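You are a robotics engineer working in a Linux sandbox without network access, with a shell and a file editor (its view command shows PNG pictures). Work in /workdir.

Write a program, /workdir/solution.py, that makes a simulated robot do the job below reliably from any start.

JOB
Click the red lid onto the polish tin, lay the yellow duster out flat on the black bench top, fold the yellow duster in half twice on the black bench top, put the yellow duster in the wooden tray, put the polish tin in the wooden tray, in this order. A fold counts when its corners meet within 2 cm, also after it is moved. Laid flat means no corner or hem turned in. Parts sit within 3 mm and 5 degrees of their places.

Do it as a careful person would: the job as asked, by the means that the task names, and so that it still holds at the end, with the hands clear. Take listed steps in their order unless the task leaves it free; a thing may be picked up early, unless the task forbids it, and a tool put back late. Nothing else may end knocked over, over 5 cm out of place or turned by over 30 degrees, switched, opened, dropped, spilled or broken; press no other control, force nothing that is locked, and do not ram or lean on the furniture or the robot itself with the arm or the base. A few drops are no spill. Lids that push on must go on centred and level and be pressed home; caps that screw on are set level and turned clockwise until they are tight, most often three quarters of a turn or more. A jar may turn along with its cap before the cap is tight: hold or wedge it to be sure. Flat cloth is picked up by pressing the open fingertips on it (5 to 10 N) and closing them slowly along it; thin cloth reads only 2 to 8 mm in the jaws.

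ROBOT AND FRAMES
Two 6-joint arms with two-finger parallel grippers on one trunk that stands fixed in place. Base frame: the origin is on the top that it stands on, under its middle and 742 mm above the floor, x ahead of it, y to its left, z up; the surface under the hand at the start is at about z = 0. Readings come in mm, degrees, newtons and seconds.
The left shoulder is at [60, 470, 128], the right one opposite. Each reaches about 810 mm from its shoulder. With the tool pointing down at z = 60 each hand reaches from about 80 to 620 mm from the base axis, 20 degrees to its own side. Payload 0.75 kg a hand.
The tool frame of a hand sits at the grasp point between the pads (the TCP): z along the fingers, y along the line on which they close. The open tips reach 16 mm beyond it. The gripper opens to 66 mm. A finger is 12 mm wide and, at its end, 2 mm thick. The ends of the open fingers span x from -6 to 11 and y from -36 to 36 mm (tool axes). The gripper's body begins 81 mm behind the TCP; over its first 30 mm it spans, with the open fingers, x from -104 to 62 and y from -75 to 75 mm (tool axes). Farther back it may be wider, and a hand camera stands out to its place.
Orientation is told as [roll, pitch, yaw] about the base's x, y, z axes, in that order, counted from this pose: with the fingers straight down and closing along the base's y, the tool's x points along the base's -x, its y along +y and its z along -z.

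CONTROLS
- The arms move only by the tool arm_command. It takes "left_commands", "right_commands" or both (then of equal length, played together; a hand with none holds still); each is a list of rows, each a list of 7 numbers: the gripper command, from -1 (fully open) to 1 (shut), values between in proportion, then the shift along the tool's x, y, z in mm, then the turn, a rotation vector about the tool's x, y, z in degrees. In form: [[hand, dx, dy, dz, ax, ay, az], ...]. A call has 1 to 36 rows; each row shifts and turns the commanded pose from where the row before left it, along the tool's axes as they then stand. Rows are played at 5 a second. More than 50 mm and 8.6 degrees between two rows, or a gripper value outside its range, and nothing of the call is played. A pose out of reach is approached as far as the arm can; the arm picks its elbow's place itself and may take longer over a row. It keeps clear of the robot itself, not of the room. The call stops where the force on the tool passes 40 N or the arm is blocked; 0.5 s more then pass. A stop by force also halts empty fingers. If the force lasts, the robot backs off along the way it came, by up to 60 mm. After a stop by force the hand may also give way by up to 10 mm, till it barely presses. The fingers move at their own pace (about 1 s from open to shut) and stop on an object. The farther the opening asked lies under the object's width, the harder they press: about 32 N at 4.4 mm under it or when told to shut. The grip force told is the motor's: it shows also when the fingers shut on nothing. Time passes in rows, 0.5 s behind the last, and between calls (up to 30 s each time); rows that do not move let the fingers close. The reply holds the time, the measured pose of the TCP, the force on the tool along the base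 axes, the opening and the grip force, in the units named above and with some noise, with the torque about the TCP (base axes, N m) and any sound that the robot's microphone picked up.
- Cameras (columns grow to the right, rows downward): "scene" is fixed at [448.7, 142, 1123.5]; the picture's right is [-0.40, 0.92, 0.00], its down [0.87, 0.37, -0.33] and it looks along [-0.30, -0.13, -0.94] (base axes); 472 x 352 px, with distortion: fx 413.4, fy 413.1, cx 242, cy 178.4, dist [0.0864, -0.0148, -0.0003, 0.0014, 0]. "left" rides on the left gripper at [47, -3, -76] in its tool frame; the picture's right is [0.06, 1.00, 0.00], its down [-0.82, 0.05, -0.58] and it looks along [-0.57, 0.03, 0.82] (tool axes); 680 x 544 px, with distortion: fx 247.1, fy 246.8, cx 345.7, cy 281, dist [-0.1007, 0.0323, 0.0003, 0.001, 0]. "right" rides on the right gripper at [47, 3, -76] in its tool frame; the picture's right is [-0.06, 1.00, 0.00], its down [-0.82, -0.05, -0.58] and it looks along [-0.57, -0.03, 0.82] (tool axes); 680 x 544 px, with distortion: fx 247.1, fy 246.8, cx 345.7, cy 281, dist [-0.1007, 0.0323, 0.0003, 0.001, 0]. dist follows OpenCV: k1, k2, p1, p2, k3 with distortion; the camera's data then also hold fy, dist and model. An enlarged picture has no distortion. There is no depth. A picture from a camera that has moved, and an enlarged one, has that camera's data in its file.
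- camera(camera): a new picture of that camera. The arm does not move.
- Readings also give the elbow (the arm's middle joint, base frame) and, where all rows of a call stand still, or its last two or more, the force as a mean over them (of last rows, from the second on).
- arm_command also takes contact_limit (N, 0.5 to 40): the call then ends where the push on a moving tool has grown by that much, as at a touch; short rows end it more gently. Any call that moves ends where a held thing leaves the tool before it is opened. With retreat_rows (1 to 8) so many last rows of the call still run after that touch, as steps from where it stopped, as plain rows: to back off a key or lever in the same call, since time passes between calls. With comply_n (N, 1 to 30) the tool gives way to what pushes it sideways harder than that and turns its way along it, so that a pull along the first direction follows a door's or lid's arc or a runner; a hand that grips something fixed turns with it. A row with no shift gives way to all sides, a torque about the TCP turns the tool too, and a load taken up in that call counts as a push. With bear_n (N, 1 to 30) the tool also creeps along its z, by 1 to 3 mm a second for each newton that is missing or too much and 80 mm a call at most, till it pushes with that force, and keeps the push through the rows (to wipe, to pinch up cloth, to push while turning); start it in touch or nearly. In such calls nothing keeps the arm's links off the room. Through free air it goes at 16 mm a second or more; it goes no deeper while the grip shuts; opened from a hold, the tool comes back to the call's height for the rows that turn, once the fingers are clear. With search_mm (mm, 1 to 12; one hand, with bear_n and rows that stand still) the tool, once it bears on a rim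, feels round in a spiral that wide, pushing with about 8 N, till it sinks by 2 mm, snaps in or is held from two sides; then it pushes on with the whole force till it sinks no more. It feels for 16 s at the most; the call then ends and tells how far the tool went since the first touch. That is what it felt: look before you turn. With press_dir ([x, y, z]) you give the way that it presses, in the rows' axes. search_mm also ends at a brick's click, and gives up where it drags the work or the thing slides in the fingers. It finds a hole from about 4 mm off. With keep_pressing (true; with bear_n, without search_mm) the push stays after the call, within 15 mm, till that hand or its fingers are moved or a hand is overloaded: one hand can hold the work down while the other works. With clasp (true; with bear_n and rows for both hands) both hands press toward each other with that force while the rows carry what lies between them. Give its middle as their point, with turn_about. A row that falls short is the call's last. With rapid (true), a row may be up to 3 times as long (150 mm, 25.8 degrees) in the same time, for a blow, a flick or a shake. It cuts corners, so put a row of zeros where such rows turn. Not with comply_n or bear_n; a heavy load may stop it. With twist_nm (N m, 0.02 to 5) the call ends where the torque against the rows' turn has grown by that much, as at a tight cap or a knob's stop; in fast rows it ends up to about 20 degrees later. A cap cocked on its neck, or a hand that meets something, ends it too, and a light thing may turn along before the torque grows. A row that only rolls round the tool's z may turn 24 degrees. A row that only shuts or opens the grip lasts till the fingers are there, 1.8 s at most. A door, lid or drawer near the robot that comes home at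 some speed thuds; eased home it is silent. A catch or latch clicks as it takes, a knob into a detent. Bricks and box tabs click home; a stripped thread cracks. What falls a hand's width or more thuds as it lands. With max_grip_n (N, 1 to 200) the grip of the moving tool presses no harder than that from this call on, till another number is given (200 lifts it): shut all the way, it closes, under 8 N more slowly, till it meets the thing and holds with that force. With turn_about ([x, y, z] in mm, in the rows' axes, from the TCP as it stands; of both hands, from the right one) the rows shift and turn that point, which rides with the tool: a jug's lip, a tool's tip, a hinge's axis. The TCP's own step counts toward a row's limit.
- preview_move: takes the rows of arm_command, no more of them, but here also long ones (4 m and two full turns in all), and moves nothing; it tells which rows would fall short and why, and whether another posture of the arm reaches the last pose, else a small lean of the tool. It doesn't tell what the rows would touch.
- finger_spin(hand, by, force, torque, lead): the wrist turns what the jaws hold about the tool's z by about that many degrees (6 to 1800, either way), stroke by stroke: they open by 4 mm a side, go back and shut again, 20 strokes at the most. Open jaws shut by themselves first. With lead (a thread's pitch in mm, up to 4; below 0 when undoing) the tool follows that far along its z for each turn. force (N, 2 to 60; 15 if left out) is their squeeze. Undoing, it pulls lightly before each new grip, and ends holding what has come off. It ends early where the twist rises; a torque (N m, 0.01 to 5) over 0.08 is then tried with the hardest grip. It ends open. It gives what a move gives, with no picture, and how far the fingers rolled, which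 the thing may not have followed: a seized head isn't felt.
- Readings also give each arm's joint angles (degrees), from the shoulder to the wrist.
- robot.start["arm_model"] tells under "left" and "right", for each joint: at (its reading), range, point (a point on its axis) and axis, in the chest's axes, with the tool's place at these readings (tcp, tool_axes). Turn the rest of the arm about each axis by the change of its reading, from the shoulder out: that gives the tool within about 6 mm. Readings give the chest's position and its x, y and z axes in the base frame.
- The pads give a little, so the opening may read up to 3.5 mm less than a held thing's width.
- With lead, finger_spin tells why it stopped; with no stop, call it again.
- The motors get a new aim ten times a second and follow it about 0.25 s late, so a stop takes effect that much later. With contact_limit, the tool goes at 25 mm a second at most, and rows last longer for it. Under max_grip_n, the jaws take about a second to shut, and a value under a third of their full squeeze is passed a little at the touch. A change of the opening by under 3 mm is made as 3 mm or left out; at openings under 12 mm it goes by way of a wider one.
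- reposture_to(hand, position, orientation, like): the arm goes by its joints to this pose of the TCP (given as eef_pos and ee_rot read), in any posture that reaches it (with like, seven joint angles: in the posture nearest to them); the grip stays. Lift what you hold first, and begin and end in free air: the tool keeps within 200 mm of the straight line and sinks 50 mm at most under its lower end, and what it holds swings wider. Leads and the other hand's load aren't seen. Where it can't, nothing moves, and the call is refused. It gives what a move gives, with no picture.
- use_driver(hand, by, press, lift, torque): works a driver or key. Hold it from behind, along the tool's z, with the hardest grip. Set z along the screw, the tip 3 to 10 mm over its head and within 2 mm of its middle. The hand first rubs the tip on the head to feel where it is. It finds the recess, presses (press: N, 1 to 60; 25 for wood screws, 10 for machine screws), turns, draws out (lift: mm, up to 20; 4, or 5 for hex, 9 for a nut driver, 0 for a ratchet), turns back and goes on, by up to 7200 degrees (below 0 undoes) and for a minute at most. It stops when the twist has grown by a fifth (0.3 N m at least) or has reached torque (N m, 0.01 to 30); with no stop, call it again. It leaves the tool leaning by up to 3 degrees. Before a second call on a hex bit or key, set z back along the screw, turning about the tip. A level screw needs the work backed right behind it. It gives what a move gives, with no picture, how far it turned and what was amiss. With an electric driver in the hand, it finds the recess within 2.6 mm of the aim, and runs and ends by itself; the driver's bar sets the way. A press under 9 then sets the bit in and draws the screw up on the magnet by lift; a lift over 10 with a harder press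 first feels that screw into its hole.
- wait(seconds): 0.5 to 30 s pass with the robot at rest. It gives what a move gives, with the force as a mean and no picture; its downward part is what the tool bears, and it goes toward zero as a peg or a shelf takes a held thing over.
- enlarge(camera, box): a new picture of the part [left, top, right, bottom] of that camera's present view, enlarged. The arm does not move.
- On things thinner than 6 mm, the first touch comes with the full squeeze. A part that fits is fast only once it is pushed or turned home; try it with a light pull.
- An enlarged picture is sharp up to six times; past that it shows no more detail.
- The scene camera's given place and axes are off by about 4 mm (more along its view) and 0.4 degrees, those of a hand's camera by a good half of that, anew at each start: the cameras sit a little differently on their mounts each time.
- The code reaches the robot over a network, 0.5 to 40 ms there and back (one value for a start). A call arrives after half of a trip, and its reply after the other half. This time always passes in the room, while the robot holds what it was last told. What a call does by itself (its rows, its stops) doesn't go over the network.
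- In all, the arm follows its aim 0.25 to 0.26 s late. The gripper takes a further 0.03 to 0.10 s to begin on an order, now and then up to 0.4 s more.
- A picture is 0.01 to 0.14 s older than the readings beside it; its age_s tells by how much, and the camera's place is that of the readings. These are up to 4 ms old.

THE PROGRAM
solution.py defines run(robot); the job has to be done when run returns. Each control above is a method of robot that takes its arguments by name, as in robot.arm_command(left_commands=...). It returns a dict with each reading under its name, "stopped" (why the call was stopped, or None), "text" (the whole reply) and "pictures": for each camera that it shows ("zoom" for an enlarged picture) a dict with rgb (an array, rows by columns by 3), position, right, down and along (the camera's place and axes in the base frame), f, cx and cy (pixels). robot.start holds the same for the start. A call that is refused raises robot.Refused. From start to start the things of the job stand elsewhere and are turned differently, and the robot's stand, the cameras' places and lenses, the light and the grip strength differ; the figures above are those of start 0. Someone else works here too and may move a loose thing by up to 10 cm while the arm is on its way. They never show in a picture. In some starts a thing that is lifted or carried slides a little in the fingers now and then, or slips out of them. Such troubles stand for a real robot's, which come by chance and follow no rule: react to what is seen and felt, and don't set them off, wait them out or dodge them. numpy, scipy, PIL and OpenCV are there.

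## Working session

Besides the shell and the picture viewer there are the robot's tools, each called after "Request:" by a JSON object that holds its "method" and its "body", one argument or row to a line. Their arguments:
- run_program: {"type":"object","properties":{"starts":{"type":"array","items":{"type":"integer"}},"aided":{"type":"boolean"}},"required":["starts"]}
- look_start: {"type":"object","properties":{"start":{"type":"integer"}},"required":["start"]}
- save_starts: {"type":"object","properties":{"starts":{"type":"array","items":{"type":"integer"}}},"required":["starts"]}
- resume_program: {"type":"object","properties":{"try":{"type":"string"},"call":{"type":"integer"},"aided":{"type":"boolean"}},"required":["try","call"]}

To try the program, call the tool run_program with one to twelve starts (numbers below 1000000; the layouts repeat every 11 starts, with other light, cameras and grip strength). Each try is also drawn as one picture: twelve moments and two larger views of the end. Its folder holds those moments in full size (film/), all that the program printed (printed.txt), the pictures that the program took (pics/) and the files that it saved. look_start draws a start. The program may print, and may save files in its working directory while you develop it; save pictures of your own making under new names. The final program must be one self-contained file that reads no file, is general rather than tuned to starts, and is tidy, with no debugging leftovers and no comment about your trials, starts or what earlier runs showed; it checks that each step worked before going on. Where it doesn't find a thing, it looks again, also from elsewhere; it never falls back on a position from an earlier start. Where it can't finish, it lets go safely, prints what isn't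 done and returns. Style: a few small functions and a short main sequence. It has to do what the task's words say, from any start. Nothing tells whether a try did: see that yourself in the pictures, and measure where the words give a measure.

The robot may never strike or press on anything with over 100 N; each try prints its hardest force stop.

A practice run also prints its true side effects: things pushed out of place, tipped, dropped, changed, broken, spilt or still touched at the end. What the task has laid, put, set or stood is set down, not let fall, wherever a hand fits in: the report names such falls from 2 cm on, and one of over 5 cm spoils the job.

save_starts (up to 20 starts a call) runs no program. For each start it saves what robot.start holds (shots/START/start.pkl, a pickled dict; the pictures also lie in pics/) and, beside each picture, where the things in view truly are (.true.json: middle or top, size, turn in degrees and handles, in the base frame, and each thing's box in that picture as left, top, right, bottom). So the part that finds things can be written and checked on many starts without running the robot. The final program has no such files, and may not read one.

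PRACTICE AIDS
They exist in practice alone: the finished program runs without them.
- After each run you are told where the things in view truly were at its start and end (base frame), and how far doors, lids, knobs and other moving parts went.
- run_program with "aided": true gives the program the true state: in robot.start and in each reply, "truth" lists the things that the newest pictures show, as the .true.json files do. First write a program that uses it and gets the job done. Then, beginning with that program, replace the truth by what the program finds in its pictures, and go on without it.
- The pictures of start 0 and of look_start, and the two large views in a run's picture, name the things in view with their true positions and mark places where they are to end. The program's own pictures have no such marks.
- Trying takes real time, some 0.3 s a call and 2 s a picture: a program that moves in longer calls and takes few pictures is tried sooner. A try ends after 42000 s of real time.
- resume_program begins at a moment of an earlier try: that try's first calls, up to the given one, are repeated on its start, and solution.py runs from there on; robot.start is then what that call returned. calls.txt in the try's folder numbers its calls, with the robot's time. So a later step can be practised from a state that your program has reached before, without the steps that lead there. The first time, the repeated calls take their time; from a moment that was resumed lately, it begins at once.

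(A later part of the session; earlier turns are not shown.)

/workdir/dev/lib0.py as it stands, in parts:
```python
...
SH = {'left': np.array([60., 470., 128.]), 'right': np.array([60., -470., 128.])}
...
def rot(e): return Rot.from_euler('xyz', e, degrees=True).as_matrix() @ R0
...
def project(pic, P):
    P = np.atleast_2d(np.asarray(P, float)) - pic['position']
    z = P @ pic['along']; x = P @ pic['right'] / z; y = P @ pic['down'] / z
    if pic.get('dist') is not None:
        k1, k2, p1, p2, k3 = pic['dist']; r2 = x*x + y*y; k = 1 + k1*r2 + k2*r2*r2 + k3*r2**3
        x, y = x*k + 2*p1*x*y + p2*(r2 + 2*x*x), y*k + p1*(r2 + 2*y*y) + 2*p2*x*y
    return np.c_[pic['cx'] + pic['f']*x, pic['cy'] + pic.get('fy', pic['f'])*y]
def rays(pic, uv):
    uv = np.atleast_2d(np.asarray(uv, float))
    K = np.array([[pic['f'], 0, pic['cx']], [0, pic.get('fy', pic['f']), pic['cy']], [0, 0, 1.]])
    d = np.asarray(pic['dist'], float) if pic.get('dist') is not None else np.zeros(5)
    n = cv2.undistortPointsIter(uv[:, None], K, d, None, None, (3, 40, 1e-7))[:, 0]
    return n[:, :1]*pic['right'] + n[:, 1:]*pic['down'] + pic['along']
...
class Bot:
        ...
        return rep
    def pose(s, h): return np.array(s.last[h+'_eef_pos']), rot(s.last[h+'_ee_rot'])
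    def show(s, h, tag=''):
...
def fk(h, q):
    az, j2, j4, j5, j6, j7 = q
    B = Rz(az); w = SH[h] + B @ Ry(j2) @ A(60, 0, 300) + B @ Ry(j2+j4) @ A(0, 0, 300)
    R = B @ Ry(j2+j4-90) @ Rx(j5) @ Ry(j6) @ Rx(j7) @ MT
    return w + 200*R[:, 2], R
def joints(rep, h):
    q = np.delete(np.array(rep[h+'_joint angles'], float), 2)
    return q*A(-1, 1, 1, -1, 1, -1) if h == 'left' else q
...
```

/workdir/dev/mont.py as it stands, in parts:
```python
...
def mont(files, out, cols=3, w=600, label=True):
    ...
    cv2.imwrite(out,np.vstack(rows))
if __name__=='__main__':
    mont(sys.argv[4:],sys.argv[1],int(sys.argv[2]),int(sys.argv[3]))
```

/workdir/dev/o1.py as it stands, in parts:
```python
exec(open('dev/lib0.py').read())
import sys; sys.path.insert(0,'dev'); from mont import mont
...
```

View /workdir/v/a.png

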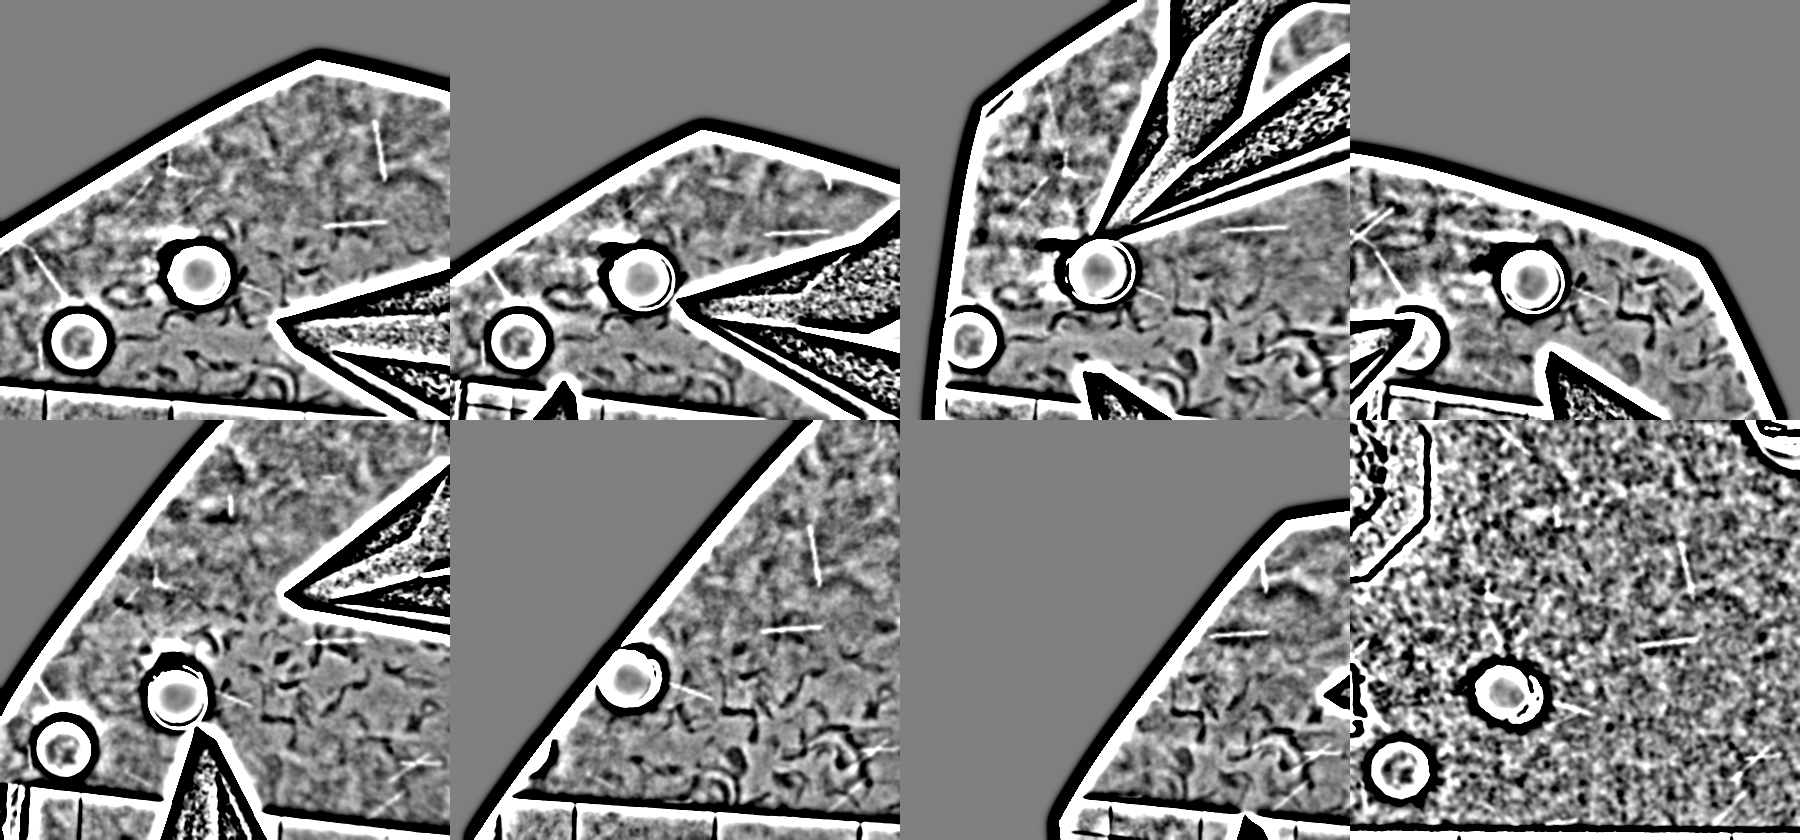

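```bash
cd /workdir; cat > dev/ba.py <<'EOF'
exec(open('dev/lib0.py').read())
import sys
from scipy.optimize import least_squares
from scipy.sparse import lil_matrix
RES=1.5
def axes(pic): return np.c_[pic['right'],pic['down'],pic['along']]
def moved(pic,d):
    C=Rot.from_rotvec(d[3:],degrees=True).as_matrix()@axes(pic)
    return {**pic,'position':pic['position']+d[:3],'right':C[:,0],'down':C[:,1],'along':C[:,2]}
def fmask():
    m=np.zeros((544,680),np.uint8)
    cv2.fillPoly(m,[np.array([[0,0],[680,0],[680,255],[590,260],[420,205],[405,260],[470,470],[490,544],[200,544],[215,470],[285,260],[275,205],[90,250],[0,250]])],1)
    return m
FM=fmask()
def tex(pic,box):
    x0,x1,y0,y1=box
    X,Y=np.meshgrid(np.arange(x0,x1,RES),np.arange(y0,y1,RES),indexing='ij')
    P=np.c_[X.ravel(),Y.ravel(),np.zeros(X.size)]; D=P-pic['position']; n=np.linalg.norm(D,axis=1)
    uv=project(pic,P); uv[(D@pic['along']<0.45*n)|(n*n/pic['position'][2]/pic['f']>3.5)]=-9
    uv=uv.reshape(*X.shape,2).astype(np.float32)
    rgb=cv2.GaussianBlur(pic['rgb'].astype(np.float32),(0,0),0.7)
    ok=((rgb.max(2)-rgb.min(2)<0.33*rgb.max(2)+4)&(rgb.max(2)>14)).astype(np.uint8)*FM
    g=cv2.remap(np.log(rgb.mean(2)+5),uv[...,0],uv[...,1],cv2.INTER_LINEAR)
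    m=cv2.remap(ok,uv[...,0],uv[...,1],cv2.INTER_NEAREST)
    e=cv2.morphologyEx(g,cv2.MORPH_GRADIENT,np.ones((5,5)))>0.3
    m=cv2.erode((m&~e).astype(np.uint8),np.ones((5,5)))
    k,lab,stt,_=cv2.connectedComponentsWithStats(m)
    if k>1: m=(lab==1+stt[1:,4].argmax())
    m=m.astype(np.float32)
    bl=lambda s: cv2.GaussianBlur(g*m,(0,0),s)/(cv2.GaussianBlur(m,(0,0),s)+1e-6)
    d=(bl(0.9)-bl(5))*m
    d/=np.sqrt(cv2.GaussianBlur(d*d,(0,0),10)/(cv2.GaussianBlur(m,(0,0),10)+1e-6)+0.004**2)
    return np.clip(d,-3,3).astype(np.float32),m
def match(a,b,search,h=16):
    (da,ma),(db,mb)=a,b; out=[]
    ia=cv2.blur(ma,(2*h+1,2*h+1)); ib=cv2.blur(mb,(2*h+1,2*h+1))
    for i in range(h,da.shape[0]-h,14):
        for j in range(h,da.shape[1]-h,14):
            if ia[i,j]<0.85 or ib[i,j]<0.5: continue
            i0,j0=max(0,i-h-search),max(0,j-h-search)
            W=db[i0:i+h+search+1,j0:j+h+search+1]; T=da[i-h:i+h+1,j-h:j+h+1]
            s=cv2.matchTemplate(W,T,cv2.TM_CCORR)/np.sqrt((T*T).sum()*(cv2.matchTemplate(W*W,np.ones_like(T),cv2.TM_CCORR)+100))
            u,v=np.unravel_index(s.argmax(),s.shape)
            if s[u,v]<0.45 or not(0<u<s.shape[0]-1 and 0<v<s.shape[1]-1): continue
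            du=(s[u-1,v]-s[u+1,v])/2/(s[u-1,v]-2*s[u,v]+s[u+1,v]); dv=(s[u,v-1]-s[u,v+1])/2/(s[u,v-1]-2*s[u,v]+s[u,v+1])
            out.append((i,j,i0+h+u+du,j0+h+v+dv))
    out=np.array(out,np.float32)
    if len(out)<6: return None
    M,inl=cv2.estimateAffine2D(out[:,:2].copy(),out[:,2:].copy(),ransacReprojThreshold=2.5)
    if M is None or inl.sum()<6 or np.abs(M[:,:2]-np.eye(2)).max()>0.3: return None
    return out[inl[:,0]>0]
def lid_obs(pic):
    hsv=cv2.cvtColor(pic['rgb'],cv2.COLOR_RGB2HSV)
    return hsv
if __name__=='__main__':
    run=sys.argv[1]
    st,data=pickle.load(open(f'runs/{run}/cal.pkl','rb'))
    bench=[t for t in st['truth'] if 'bench' in t['name']][0]['top']
    box=(bench[0]-300,bench[0]+300,-600,560)
    pics=[d[2] for d in data]; N=len(pics); x=np.zeros((N,6)); org=np.array([box[0],box[2]])
    for it,search in enumerate((40,20,8,5)):
        cur=[moved(p,d) for p,d in zip(pics,x)]; T=[tex(p,box) for p in cur]; M=[]
        for i in range(N):
            for j in range(i):
                if (T[i][1]*T[j][1]).sum()<3000: continue
                m=match(T[i],T[j],search)
                if m is None: continue
                f=lambda k,a: rays(pics[k],project(cur[k],np.c_[a*RES+org,np.zeros(len(a))]))
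                M.append((i,j,f(i,m[:,:2]),f(j,m[:,2:])))
        I=np.concatenate([[m[0]]*len(m[2]) for m in M]); J=np.concatenate([[m[1]]*len(m[2]) for m in M]); RI=np.vstack([m[2] for m in M]); RJ=np.vstack([m[3] for m in M])
        P0=np.array([p['position'] for p in pics]); TC=np.array([d[1][d[0]+'_eef_pos'] for d in data])
        def res(v):
            v=v.reshape(N,6); Rm=Rot.from_rotvec(v[:,3:],degrees=True).as_matrix(); P=P0+v[:,:3]
            def hit(K,r):
                d=np.einsum('nij,nj->ni',Rm[K],r); return P[K,:2]-d[:,:2]*(P[K,2]/d[:,2])[:,None]
            tcp=P+np.einsum('nij,nj->ni',Rm,TC-P0)-TC
            return np.r_[(hit(I,RI)-hit(J,RJ)).ravel(),np.c_[tcp/8,v[:,3:]/6].ravel()]
        S=lil_matrix((2*len(I)+6*N,6*N),dtype=int)
        for k in range(6):
            for c in (0,1): S[2*np.arange(len(I))+c,6*I+k]=1; S[2*np.arange(len(I))+c,6*J+k]=1
        for i in range(N): S[2*len(I)+6*i:2*len(I)+6*i+6,6*i:6*i+6]=1
        from scipy.optimize._numdiff import approx_derivative, group_columns
        S=S.tocsr(); grp=group_columns(S); v=x.ravel().copy()
        for k in range(15):
            r=res(v); Jm=approx_derivative(res,v,method='2-point',abs_step=1e-4,sparsity=(S,grp))
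            w=np.ones(len(r)); e=np.repeat(np.linalg.norm(r[:2*len(I)].reshape(-1,2),axis=1),2); c=max(1.,10-k)
            w[:2*len(I)]=1/(1+(e/c)**2)
            H=(Jm.T@Jm.multiply(w[:,None])).toarray(); v-=np.linalg.solve(H,Jm.T@(w*r))
        x=v.reshape(N,6); print(it,len(M),len(I),'median',np.median(e))
    r=res(v)[2*len(I):].reshape(N,6); sd=np.sqrt(np.diag(np.linalg.inv(H))).reshape(N,6)
    out=[]
    for i,(h,rep,p) in enumerate(data):
        Rt=rot(rep[h+'_ee_rot']); n=(I==i).sum()+(J==i).sum()
        print(h[0],joints(rep,h),'n',n,'dtcp',r[i,:3]*8,'rot base',x[i,3:],'rot tool',Rt.T@x[i,3:])
        out.append((h,joints(rep,h),TC[i],Rt,r[i,:3]*8,x[i,3:],n))
    pickle.dump(out,open(f'runs/{run}/ba.pkl','wb'))
EOF
time python3 dev/ba.py 006_start3
```

```text
0 323 8193 median 0.7874786595270954
1 409 12752 median 0.4947852409103015
2 411 12750 median 0.48833195020292886
3 411 12747 median 0.48560574372831117
r [ 34.6 -12.7 104.1  -0.2  87.5  -0.4] n 1148 dtcp [ -2.9  23.9 -14.1] rot base [ 7.1  2.6 -0.9] rot tool [-7.3 -1.9  1. ]
r [ 35.5  -7.8 120.1  -0.5  67.7  -0.1] n 635 dtcp [-1.2 22.2 -8.1] rot base [ 6.5  2.5 -3.4] rot tool [-6.8 -1.8  3.4]
r [ 35.5  -7.6 120.5  -0.2  67.4 -49.5] n 649 dtcp [-4.6 22.6 -8.7] rot base [ 6.6  2.6 -3.5] rot tool [-3.2 -6.4  3.5]
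r [ 35.5  -7.8 120.9   0.1  67.7 -99.6] n 688 dtcp [-6.4 20.1 -8.8] rot base [ 6.4  2.8 -3.4] rot tool [ 2.5 -6.5  3.3]
r [ 35.1  -8.2 120.9   0.1  67.6  48.7] n 464 dtcp [ 2.  20.1 -9.2] rot base [ 6.6  2.4 -3.4] rot tool [-5.9  3.9  3.4]
r [ 35.1  -8.2 120.6   0.2  67.8  99.8] n 334 dtcp [ 0.9 16.3 -9.1] rot base [ 6.4  2.1 -3.4] rot tool [-0.8  6.7  3.4]
r [ 57.8 -16.4 122.2  -0.7  73.9   1.4] n 912 dtcp [ -3.8  18.4 -10.8] rot base [ 5.3  4.8 -2.6] rot tool [-6.9 -1.7  2.6]
r [ 62.3 -26.  135.2   0.3  40.8  -1. ] n 831 dtcp [ 2.7 10.7 -6.6] rot base [ 4.7  4.7 -2.9] rot tool [-4.  -2.   5.7]
r [ 53.4   9.   68.9   0.3 102.2  -0.6] n 1423 dtcp [ -7.   10.5 -16.4] rot base [5.9 4.5 0.7] rot tool [-7.1 -2.2 -0.7]
r [56.4 18.1 85.3 -0.2 76.4  0.1] n 843 dtcp [-5.5  7.3 -7.6] rot base [ 5.5  4.8 -2.3] rot tool [-7.  -1.9  2.3]
r [ 57.1  18.3  86.1  -0.2  75.3 -59.4] n 842 dtcp [-9.1  5.9 -7.5] rot base [ 5.2  5.  -2.6] rot tool [-2.2 -6.8  2.6]
r [57.3 18.4 86.5  0.  75.3 58.8] n 755 dtcp [-2.1  5.2 -7.6] rot base [ 5.2  4.4 -2.6] rot tool [-5.1  4.5  2.6]
r [62.5 36.8 56.2  0.1 87.7  1. ] n 862 dtcp [-5.8  0.4 -7. ] rot base [ 5.   5.4 -1.2] rot tool [-7.2 -1.8  1.2]
r [69.4 30.1 78.  -0.2 33.1 -0.1] n 546 dtcp [  7.8 -10.7  -1.3] rot base [ 4.   5.  -2.8] rot tool [-3. -2.  6.]
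r [62.3 -8.2 99.1  0.9 38.3 -0.7] n 356 dtcp [ -1.2  -1.7 -10.2] rot base [ 4.8  4.3 -1.2] rot tool [-2.9 -2.3  5.4]
r [73.7 15.7 87.  -0.5 76.8  0. ] n 879 dtcp [-3.1  2.3 -9.1] rot base [ 3.9  6.  -2.3] rot tool [-6.8 -2.   2.3]
r [ 45.4   8.6 101.2   0.6  90.3   0.2] n 867 dtcp [ -5.1  18.9 -11. ] rot base [ 6.3  3.7 -3.3] rot tool [-7.8 -1.9  0.6]
r [  9.2 -16.  101.4   0.4  95.7  -1.6] n 1074 dtcp [  5.   30.3 -17. ] rot base [ 7.7 -0.7 -0.2] rot tool [-7.4 -2.1  0. ]
l [-35.2 -12.5 104.5   0.2  87.3  -0.6] n 536 dtcp [ -1.5 -20.5 -14. ] rot base [-1.5  4.9  2.9] rot tool [ 3.9  3.2 -3. ]
l [-35.4  -8.2 120.3   0.2  68.1  -0.2] n 382 dtcp [ -1.8 -20.8  -8.8] rot base [-1.1  4.5  4.1] rot tool [ 3.5  3.1 -4.1]
l [-35.5  -7.8 120.6  -0.1  67.8 -48.6] n 533 dtcp [ -0.6 -18.4  -8.9] rot base [-1.2  4.3  4.1] rot tool [ 0.2  4.5 -4.1]
l [-35.3  -7.8 120.7  -0.1  67.4 -99.9] n 409 dtcp [ -1.1 -16.2  -9. ] rot base [-1.1  4.4  4.1] rot tool [-3.5  2.9 -4.1]
l [-35.3  -7.9 120.6   0.3  67.9  48.6] n 622 dtcp [ -4.7 -21.7  -8.7] rot base [-0.9  4.3  4.2] rot tool [ 4.5 -0.4 -4.2]
l [-35.3  -8.1 120.5  -0.1  68.2 100.1] n 255 dtcp [ -8.  -19.8  -8.9] rot base [-0.9  4.   4. ] rot tool [ 2.1 -3.5 -4. ]
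l [-57.2 -16.6 122.    0.7  73.6   0.5] n 603 dtcp [  2.6 -16.6 -12.2] rot base [0.7 4.3 3.8] rot tool [ 3.2  2.9 -3.8]
l [-62.6 -26.  135.5   0.5  41.2  -0.7] n 526 dtcp [  8.3 -14.2 -14. ] rot base [1.  4.7 3.9] rot tool [ 1.3  3.1 -5.2]
l [-53.7   7.8  70.4  -0.2 101.2   0.6] n 1298 dtcp [  1.4 -10.1 -18. ] rot base [0.4 4.6 2.1] rot tool [ 3.4  3.  -2.2]
l [-56.4  18.2  84.7   0.1  76.9  -0.2] n 719 dtcp [ 3.  -5.7 -9.9] rot base [0.7 4.7 3.5] rot tool [ 3.5  3.2 -3.6]
l [-57.   18.8  85.9  -0.   75.2 -59.5] n 506 dtcp [ 5.  -3.2 -9.7] rot base [0.6 4.3 3.6] rot tool [-0.8  4.2 -3.6]
l [-57.2  18.8  86.   -0.   75.9  58.8] n 775 dtcp [-0.1 -4.9 -9. ] rot base [0.9 4.6 3.7] rot tool [ 4.5 -1.2 -3.7]
l [-62.9  36.4  56.5  -0.   87.7   0.9] n 840 dtcp [ 5.4  1.  -9.5] rot base [1.2 4.5 2.9] rot tool [ 3.5  3.  -2.9]
l [-69.1  30.5  77.3   0.6  33.4  -0.7] n 469 dtcp [ 15.8   5.4 -12.7] rot base [1.6 4.6 3.6] rot tool [ 0.6  3.2 -5.2]
l [-63.2  -8.4  99.1   0.5  38.1  -1. ] n 435 dtcp [  8.4  -6.8 -22. ] rot base [0.9 4.7 2.6] rot tool [ 0.3  3.  -4.6]
l [-73.3  16.   86.9   0.5  77.    0.4] n 930 dtcp [ 11.1  -2.8 -11.2] rot base [2.  4.2 3.6] rot tool [ 3.4  3.1 -3.6]
l [-45.6   8.4 102.   -0.6  89.7  -0. ] n 653 dtcp [ -0.3 -16.2  -6.5] rot base [0.  4.5 4. ] rot tool [ 4.4  3.2 -2.7]
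l [ -9.6 -15.2 100.8  -0.4  95.6   1.2] n 895 dtcp [ -3.5 -31.3 -16.2] rot base [-3.2  3.8  2.5] rot tool [ 3.9  3.1 -2.5]
real	0m52.670s
user	1m7.425s
sys	0m1.015s
```

```bash
cd /workdir; python3 - <<'EOF'
s=open('dev/ba.py').read()
s=s.replace("return np.r_[(hit(I,RI)-hit(J,RJ)).ravel()","return np.r_[((hit(I,RI)-hit(J,RJ))*((P0[I,2]+P0[J,2])/(P[I,2]+P[J,2]))[:,None]).ravel()")
s=s.replace("(40,20,8,5)","(40,12,5)")
open('dev/ba.py','w').write(s)
EOF
export OMP_NUM_THREADS=1 OPENBLAS_NUM_THREADS=1; (python3 dev/ba.py 006_start0 > v/ba0.txt; python3 dev/ba.py 006_start7 > v/ba7.txt) & python3 dev/ba.py 006_start3 | cut -c1-110; wait; cut -c1-110 v/ba0.txt | head -21
```

```text
0 323 8193 median 0.8247638813906826
1 413 13934 median 0.5020595060756968
2 412 13881 median 0.49325481871448146
r [ 34.6 -12.7 104.1  -0.2  87.5  -0.4] n 1267 dtcp [-2.6  5.7  2.6] rot base [ 7.1  2.6 -0.9] rot tool [-7.3 
r [ 35.5  -7.8 120.1  -0.5  67.7  -0.1] n 732 dtcp [-0.9  4.4  2.8] rot base [ 6.6  2.5 -3.3] rot tool [-6.8 -
r [ 35.5  -7.6 120.5  -0.2  67.4 -49.5] n 695 dtcp [-2.7  3.4  1.7] rot base [ 6.6  2.6 -3.5] rot tool [-3.2 -
r [ 35.5  -7.8 120.9   0.1  67.7 -99.6] n 706 dtcp [-2.6  1.3  1.9] rot base [ 6.3  2.7 -3.4] rot tool [ 2.6 -
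r [ 35.1  -8.2 120.9   0.1  67.6  48.7] n 508 dtcp [2.  4.5 2. ] rot base [ 6.6  2.3 -3.4] rot tool [-5.8  3.8
r [ 35.1  -8.2 120.6   0.2  67.8  99.8] n 362 dtcp [2.5 1.9 2.3] rot base [ 6.4  2.1 -3.4] rot tool [-0.9  6.7
r [ 57.8 -16.4 122.2  -0.7  73.9   1.4] n 995 dtcp [-8.7  2.6  1.8] rot base [ 5.2  4.9 -2.5] rot tool [-6.9 -
r [ 62.3 -26.  135.2   0.3  40.8  -1. ] n 896 dtcp [-2.6 -4.1  4.3] rot base [ 4.7  4.7 -2.9] rot tool [-4.  -
r [ 53.4   9.   68.9   0.3 102.2  -0.6] n 1579 dtcp [-6.4  0.6  3.4] rot base [5.8 4.5 0.7] rot tool [-7.  -2.
r [56.4 18.1 85.3 -0.2 76.4  0.1] n 934 dtcp [-4.4 -0.5  3.6] rot base [ 5.4  4.8 -2.3] rot tool [-7.  -1.9  2
r [ 57.1  18.3  86.1  -0.2  75.3 -59.4] n 954 dtcp [-5.8 -2.1  3.1] rot base [ 5.1  5.  -2.5] rot tool [-2.2 -
r [57.3 18.4 86.5  0.  75.3 58.8] n 868 dtcp [-2.1 -0.   3.3] rot base [ 5.2  4.4 -2.6] rot tool [-5.1  4.6  2
r [62.5 36.8 56.2  0.1 87.7  1. ] n 918 dtcp [-4.6 -2.2  3.7] rot base [ 5.   5.5 -1.2] rot tool [-7.2 -1.8  1
r [69.4 30.1 78.  -0.2 33.1 -0.1] n 566 dtcp [ 7.2 -9.5  6.4] rot base [ 4.   4.9 -2.9] rot tool [-2.9 -2.   6
r [62.3 -8.2 99.1  0.9 38.3 -0.7] n 356 dtcp [-3.  -9.3  7.7] rot base [ 4.7  4.3 -1.2] rot tool [-2.8 -2.3  5
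r [73.7 15.7 87.  -0.5 76.8  0. ] n 947 dtcp [-8.3 -3.3  2.6] rot base [ 3.8  6.  -2.3] rot tool [-6.8 -2.   2
r [ 45.4   8.6 101.2   0.6  90.3   0.2] n 931 dtcp [-4.6  5.   0.9] rot base [ 6.3  3.7 -3.2] rot tool [-7.7 -
r [  9.2 -16.  101.4   0.4  95.7  -1.6] n 1086 dtcp [6.8 6.6 1.6] rot base [ 7.6 -0.7 -0.2] rot tool [-7.4 -2.
l [-35.2 -12.5 104.5   0.2  87.3  -0.6] n 850 dtcp [-2.6 -3.2  2. ] rot base [-1.4  4.5  3. ] rot tool [ 3.6  
l [-35.4  -8.2 120.3   0.2  68.1  -0.2] n 421 dtcp [-1.7 -2.9  2. ] rot base [-1.1  4.5  4.1] rot tool [ 3.5  
l [-35.5  -7.8 120.6  -0.1  67.8 -48.6] n 595 dtcp [-0.4 -2.8  1.7] rot base [-1.2  4.3  4.1] rot tool [ 0.3  
l [-35.3  -7.8 120.7  -0.1  67.4 -99.9] n 465 dtcp [ 0.6 -2.1  1.5] rot base [-1.1  4.3  4.1] rot tool [-3.4  
l [-35.3  -7.9 120.6   0.3  67.9  48.6] n 661 dtcp [-2.8 -2.6  1.7] rot base [-0.9  4.4  4.2] rot tool [ 4.5 -
l [-35.3  -8.1 120.5  -0.1  68.2 100.1] n 271 dtcp [-4.4 -1.7  1.3] rot base [-0.6  3.9  4. ] rot tool [ 2.3 -
l [-57.2 -16.6 122.    0.7  73.6   0.5] n 652 dtcp [-1.8 -0.6  0.1] rot base [0.6 4.3 3.7] rot tool [ 3.2  2.8
l [-62.6 -26.  135.5   0.5  41.2  -0.7] n 569 dtcp [ 3.5  0.7 -3.6] rot base [1.  4.8 3.9] rot tool [ 1.4  3.1
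l [-53.7   7.8  70.4  -0.2 101.2   0.6] n 1369 dtcp [2.2 0.4 1.5] rot base [0.4 4.6 2.1] rot tool [ 3.5  3.  -
l [-56.4  18.2  84.7   0.1  76.9  -0.2] n 788 dtcp [4.5 2.1 1.4] rot base [0.7 4.7 3.5] rot tool [ 3.5  3.2 -3
l [-57.   18.8  85.9  -0.   75.2 -59.5] n 619 dtcp [5.8 2.3 1. ] rot base [0.6 4.4 3.6] rot tool [-0.8  4.4 -3
l [-57.2  18.8  86.   -0.   75.9  58.8] n 800 dtcp [3.6 3.3 1.4] rot base [0.9 4.6 3.7] rot tool [ 4.5 -1.2 -3
l [-62.9  36.4  56.5  -0.   87.7   0.9] n 914 dtcp [7.1 3.7 1.4] rot base [1.2 4.5 2.9] rot tool [ 3.5  3.1 -2
l [-69.1  30.5  77.3   0.6  33.4  -0.7] n 463 dtcp [15.7  4.6 -5. ] rot base [1.6 4.5 3.7] rot tool [ 0.5  3.1
l [-63.2  -8.4  99.1   0.5  38.1  -1. ] n 408 dtcp [ 6.2  1.1 -5.2] rot base [0.8 4.6 2.6] rot tool [ 0.2  2.8
l [-73.3  16.   86.9   0.5  77.    0.4] n 963 dtcp [6.8 2.9 0.2] rot base [2.  4.2 3.6] rot tool [ 3.4  3.1 -3
l [-45.6   8.4 102.   -0.6  89.7  -0. ] n 703 dtcp [ 0.6 -2.2  5.1] rot base [0.  4.6 4. ] rot tool [ 4.5  3.2
l [ -9.6 -15.2 100.8  -0.4  95.6   1.2] n 951 dtcp [-2.1 -7.7  1.7] rot base [-3.3  3.7  2.5] rot tool [ 4.   
0 246 6736 median 0.6738521575607261
1 264 8224 median 0.4951052674041907
2 261 8294 median 0.4947074905786607
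r [ 35.1 -13.2 105.   -0.4  87.4   0.2] n 951 dtcp [-2.5 -4.7  0.3] rot base [-3.9 -1.2  2.1] rot tool [ 3.8  
r [ 35.5  -7.5 119.8  -0.4  67.6   0.1] n 409 dtcp [-4.6 -2.4  3.5] rot base [-3.6 -1.3  3.7] rot tool [ 3.7  
r [ 35.6  -7.6 120.9   0.1  67.5 -49.9] n 716 dtcp [-2.  -4.4 -0.3] rot base [-3.4 -1.1  3.9] rot tool [ 1.4  
r [ 35.6  -8.5 121.   -0.3  67.5 -99.4] n 695 dtcp [ 0.3 -5.4 -0.4] rot base [-3.2 -1.2  3.1] rot tool [-1.4  
r [ 35.2  -8.5 120.7   0.1  68.   48.6] n 436 dtcp [-2.3  0.5 -0.8] rot base [-3.6 -0.8  4.6] rot tool [ 3.3 -
r [ 35.2  -8.3 120.6   0.2  67.6  99.8] n 245 dtcp [-0.5  1.1 -0.6] rot base [-3.5 -1.2  4.4] rot tool [ 0.4 -
r [ 57.2 -15.4 122.   -0.5  73.8   1. ] n 906 dtcp [ 2.1 -1.6 -1.2] rot base [-2.8 -2.4  3.2] rot tool [ 3.6  
r [ 62.8 -26.  135.3  -0.3  41.    0.3] n 917 dtcp [-0.8 -2.1 -4.2] rot base [-3.8 -3.2  3.2] rot tool [ 2.4  
r [ 53.5   8.1  70.1   0.4 101.3  -0.8] n 1226 dtcp [-2.  -3.  -6.7] rot base [-2.4 -2.8  2. ] rot tool [ 3.6 
r [56.6 18.2 84.8 -0.1 76.7  0.1] n 775 dtcp [ 0.1 -4.7  2.5] rot base [-3.2 -2.4  3.1] rot tool [ 3.7  1.3 -3
r [ 57.2  18.5  85.9  -0.2  75.5 -59.6] n 856 dtcp [ 3.2 -5.8 -0.6] rot base [-3.  -2.5  2.5] rot tool [ 0.9  
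r [57.2 18.5 86.6  0.  75.4 59.2] n 488 dtcp [ 0.  -0.1 -1.5] rot base [-3.1 -2.6  4. ] rot tool [ 3.  -2.7 -4
r [62.8 36.6 55.7 -0.1 88.1  1.1] n 548 dtcp [ 1.4 -5.4 -1.3] rot base [-2.9 -2.6  1.8] rot tool [ 3.7  1.3 -1
r [68.9 30.  78.2  0.4 33.  -0.9] n 9 dtcp [ -0.4  -1.4 -13.3] rot base [ 3.5 -1.8  1.3] rot tool [-0.4 -3.9 -
r [61.9 -7.8 98.5  1.3 38.2 -1.4] n 9 dtcp [0.4 1.4 5.5] rot base [-1.9 -0.7 -1.9] rot tool [2.4 1.4 0. ]
r [74.1 15.9 86.9 -0.4 76.9  0.2] n 637 dtcp [ 5.  -1.7 -0.9] rot base [-1.8 -3.3  3.1] rot tool [ 3.7  0.8 -3
r [ 45.3   8.4 102.1   0.6  89.5   0. ] n 753 dtcp [-1.8  2.1  0.6] rot base [-2.5 -1.3  4. ] rot tool [ 3.9  
r [  9.6 -15.7 101.2   0.6  95.8  -0.7] n 944 dtcp [-8.7  3.5 -4.6] rot base [-4.3  0.6  3.1] rot tool [ 4.2  
```

```bash
cd /workdir; cat > dev/fit.py <<'EOF'
exec(open('dev/lib0.py').read())
def jac(h,q):
    p,R=fk(h,q); Jp=[];Jr=[]
    for k in range(6):
        d=np.zeros(6); d[k]=1e-3; p2,R2=fk(h,q+d); Jp.append((p2-p)/1e-3); Jr.append(Rot.from_matrix(R2@R.T).as_rotvec(degrees=True)/1e-3)
    return np.array(Jp).T,np.array(Jr).T
np.set_printoptions(precision=2)
for run in ('006_start3','006_start0','006_start7'):
    D=pickle.load(open(f'runs/{run}/ba.pkl','rb'))
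    for h in SH:
        S=[d for d in D if d[0]==h and d[6]>200]
        Ar=[];Ap=[];br=[];bp=[]
        for _,q,p,R,dp,dr,n in S:
            Jp,Jr=jac(h,q); Ar.append(np.c_[Jr[:,[0,2,3,5]],R[:,:2]]); br.append(dr); Ap.append(np.c_[Jp[:,:5],R,np.eye(3)]); bp.append(dp)
        for nm,a,b in (('rot',Ar,br),('pos',Ap,bp)):
            a=np.vstack(a); b=np.concatenate(b); x=np.linalg.solve(a.T@a+1e-2*np.eye(a.shape[1]),a.T@b); r=(b-a@x).reshape(-1,3)
            print(run,h,len(S),nm,x,'raw',np.sqrt((b.reshape(-1,3)**2).mean(0)),'res',r.std(0),'max',np.abs(r).max(0))
EOF
python3 dev/fit.py
```

```text
006_start3 left 18 rot [ 2.43  2.85 -3.46 -0.36  0.15  0.18] raw [1.28 4.41 3.57] res [0.13 0.15 0.06] max [0.28 0.32 0.15]
006_start3 left 18 pos [ 1.76  0.06 -0.06 -2.62  2.78 -0.81 -1.49 -1.68  5.76 -7.19 -0.25] raw [5.31 3.09 2.59] res [0.99 0.53 0.53] max [3.27 0.98 1.12]
006_start3 right 18 rot [-1.93 -1.73  7.   -1.22 -0.22 -0.2 ] raw [5.79 4.03 2.57] res [0.11 0.13 0.09] max [0.22 0.29 0.18]
006_start3 right 18 pos [ -1.5   -0.32  -0.4    6.95  -0.91  -1.23   2.46  -2.3    3.93 -13.04  -3.63] raw [4.88 4.59 3.5 ] res [0.85 0.34 0.42] max [2.89 0.65 0.74]
006_start0 left 7 rot [-0.6   1.33 -0.9  -0.87  0.12 -0.21] raw [0.68 1.62 0.58] res [0.49 0.34 0.38] max [0.78 0.59 0.77]
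006_start0 left 7 pos [-0.19 -0.3   1.71  0.12  0.58  0.78  1.49  1.88  6.25 -4.65  7.75] raw [2.78 4.15 3.78] res [0.99 1.58 2.31] max [1.78 2.71 4.14]
006_start0 right 16 rot [ 0.36  1.12 -3.7  -2.06  0.12  0.  ] raw [3.24 2.09 3.33] res [0.3  0.2  0.54] max [0.73 0.4  0.95]
006_start0 right 16 pos [-0.29  0.09 -0.32 -1.71  2.24  2.69  1.9  -3.87  0.29  7.66 -5.81] raw [3.18 3.52 2.64] res [1.03 1.47 2.35] max [2.33 3.38 5.66]
006_start7 left 16 rot [ 0.13 -1.06 -2.33  0.45 -0.08 -0.06] raw [2.23 0.99 0.44] res [0.06 0.05 0.08] max [0.13 0.13 0.2 ]
006_start7 left 16 pos [ 0.19  0.06 -0.21 -2.42 -0.63  2.79 -0.57 -0.12  4.08  4.44  0.64] raw [2.06 2.49 1.48] res [0.3  0.29 0.37] max [0.62 0.56 0.91]
006_start7 right 12 rot [ 0.28 -0.46 -1.33 -1.29  0.05 -0.08] raw [0.36 1.6  1.8 ] res [0.21 0.14 0.18] max [0.38 0.31 0.4 ]
006_start7 right 12 pos [-0.03 -0.56 -0.3  -1.32  0.13  1.49  0.82 -4.15 -2.2   4.2  -8.04] raw [1.51 1.87 2.01] res [0.88 0.52 0.93] max [1.84 1.34 1.93]
```

```bash
cd /workdir; cat > dev/o2.py <<'EOF'
import sys; sys.path.insert(0,'dev'); from mont import mont
from ba import *
st,data=pickle.load(open('runs/006_start0/cal.pkl','rb'))
ims=[]
for i in (18,24,26,27,30,31):
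    p=data[i][2]; d,m=tex(p,(-100,420,-300,560))
    ims+= [p['rgb'][...,::-1].copy(), cv2.cvtColor(np.clip(128*m+d*40,0,255).astype(np.uint8),cv2.COLOR_GRAY2BGR)]
    print(np.median(p['rgb'][60:120,300:380].reshape(-1,3),0))
mont(ims,'v/a.png',4,400)
EOF
python3 dev/o2.py
```

```text
[239. 190. 128.]
[248. 203. 138.]
[248. 217. 160.]
[241. 207. 148.]
[60. 57. 56.]
[61. 58. 56.]
```

View /workdir/v/a.png

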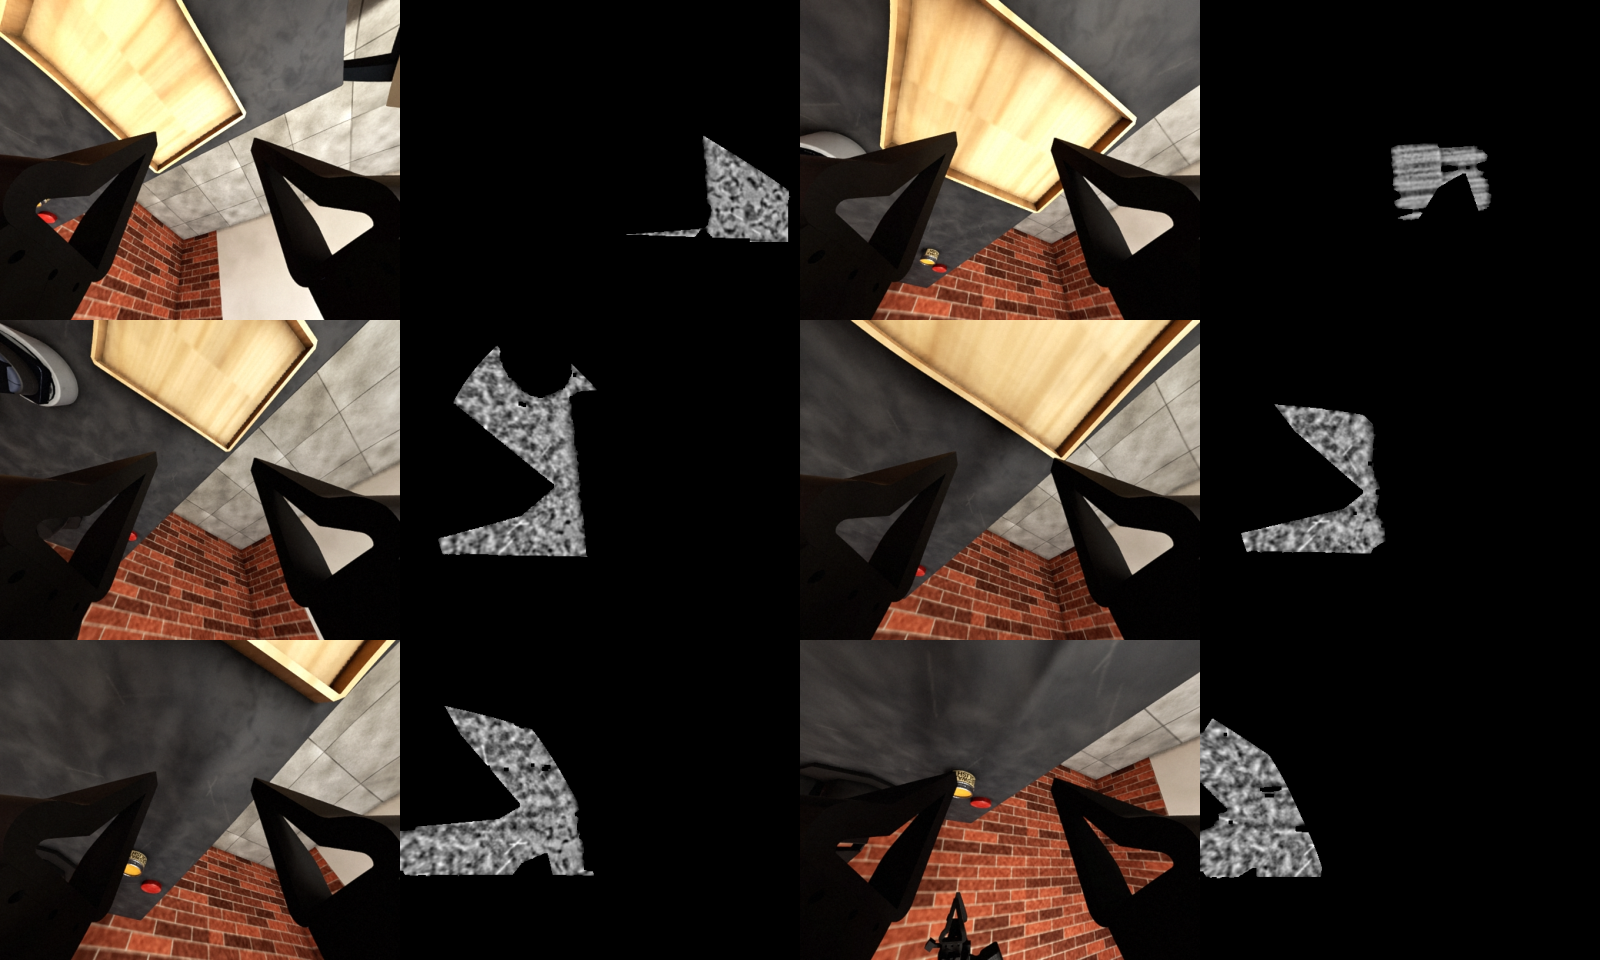

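```bash
cd /workdir; cat > dev/o3.py <<'EOF'
exec(open('dev/lib0.py').read())
import sys; sys.path.insert(0,'dev'); from mont import mont
obs={0:((262,135),(293,0)),10:((212,237),(166,306)),7:((284,195),(434,162)),8:((203,211),(105,216)),5:((294,206),(370,108)),9:((232,153),(206,35))}
N=[];b=[]
for i,(a,c) in obs.items():
    p=pickle.load(open(f'shots/{i}/start.pkl','rb'))['pictures']['scene']; r=rays(p,[a,c]); n=np.cross(*r); n/=np.linalg.norm(n); N.append(n); b.append(n@p['position'])
N=np.array(N);b=np.array(b)
for z in (50,300,600,750): print(z,np.linalg.lstsq(N[:,:2],b-N[:,2]*z,rcond=None)[0])
# head
M=np.zeros((3,3));v=np.zeros(3)
for i,uv in {8:(70,220),5:(385,92),17:(331,45),18:(367,223),11:(105,220)}.items():
    p=pickle.load(open(f'shots/{i}/start.pkl','rb'))['pictures']['scene']; d=rays(p,[uv])[0]; d/=np.linalg.norm(d); Q=np.eye(3)-np.outer(d,d); M+=Q; v+=Q@p['position']
print('head',np.linalg.solve(M,v))
ims=[]
for i in range(11):
    p=pickle.load(open(f'shots/{i+(11 if i in (3,6) else 0)}/start.pkl','rb'))['pictures']['scene']
    X,Y=np.meshgrid(np.arange(-350,650,2.5),np.arange(-800,700,2.5),indexing='ij')
    uv=project(p,np.c_[X.ravel(),Y.ravel(),np.zeros(X.size)]).reshape(*X.shape,2).astype(np.float32)
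    im=cv2.remap(p['rgb'][...,::-1].copy(),uv[...,0],uv[...,1],cv2.INTER_LINEAR); im=(255*(im/255.)**0.6).astype(np.uint8)
    for x in range(-300,650,100):
        for y in range(-700,700,100): cv2.circle(im,(int((y+800)/2.5),int((x+350)/2.5)),1 if x and y else 2,(0,255,0),-1)
    ims.append(im)
mont([ims[i] for i in (0,1,3,6,7,8)],'v/a.png',3,600)
EOF
python3 dev/o3.py
```

```text
50 [0.  2.8]
300 [-59.5   3.2]
600 [-130.9    3.6]
750 [-166.6    3.8]
head [-127.3    4.   683.2]
```

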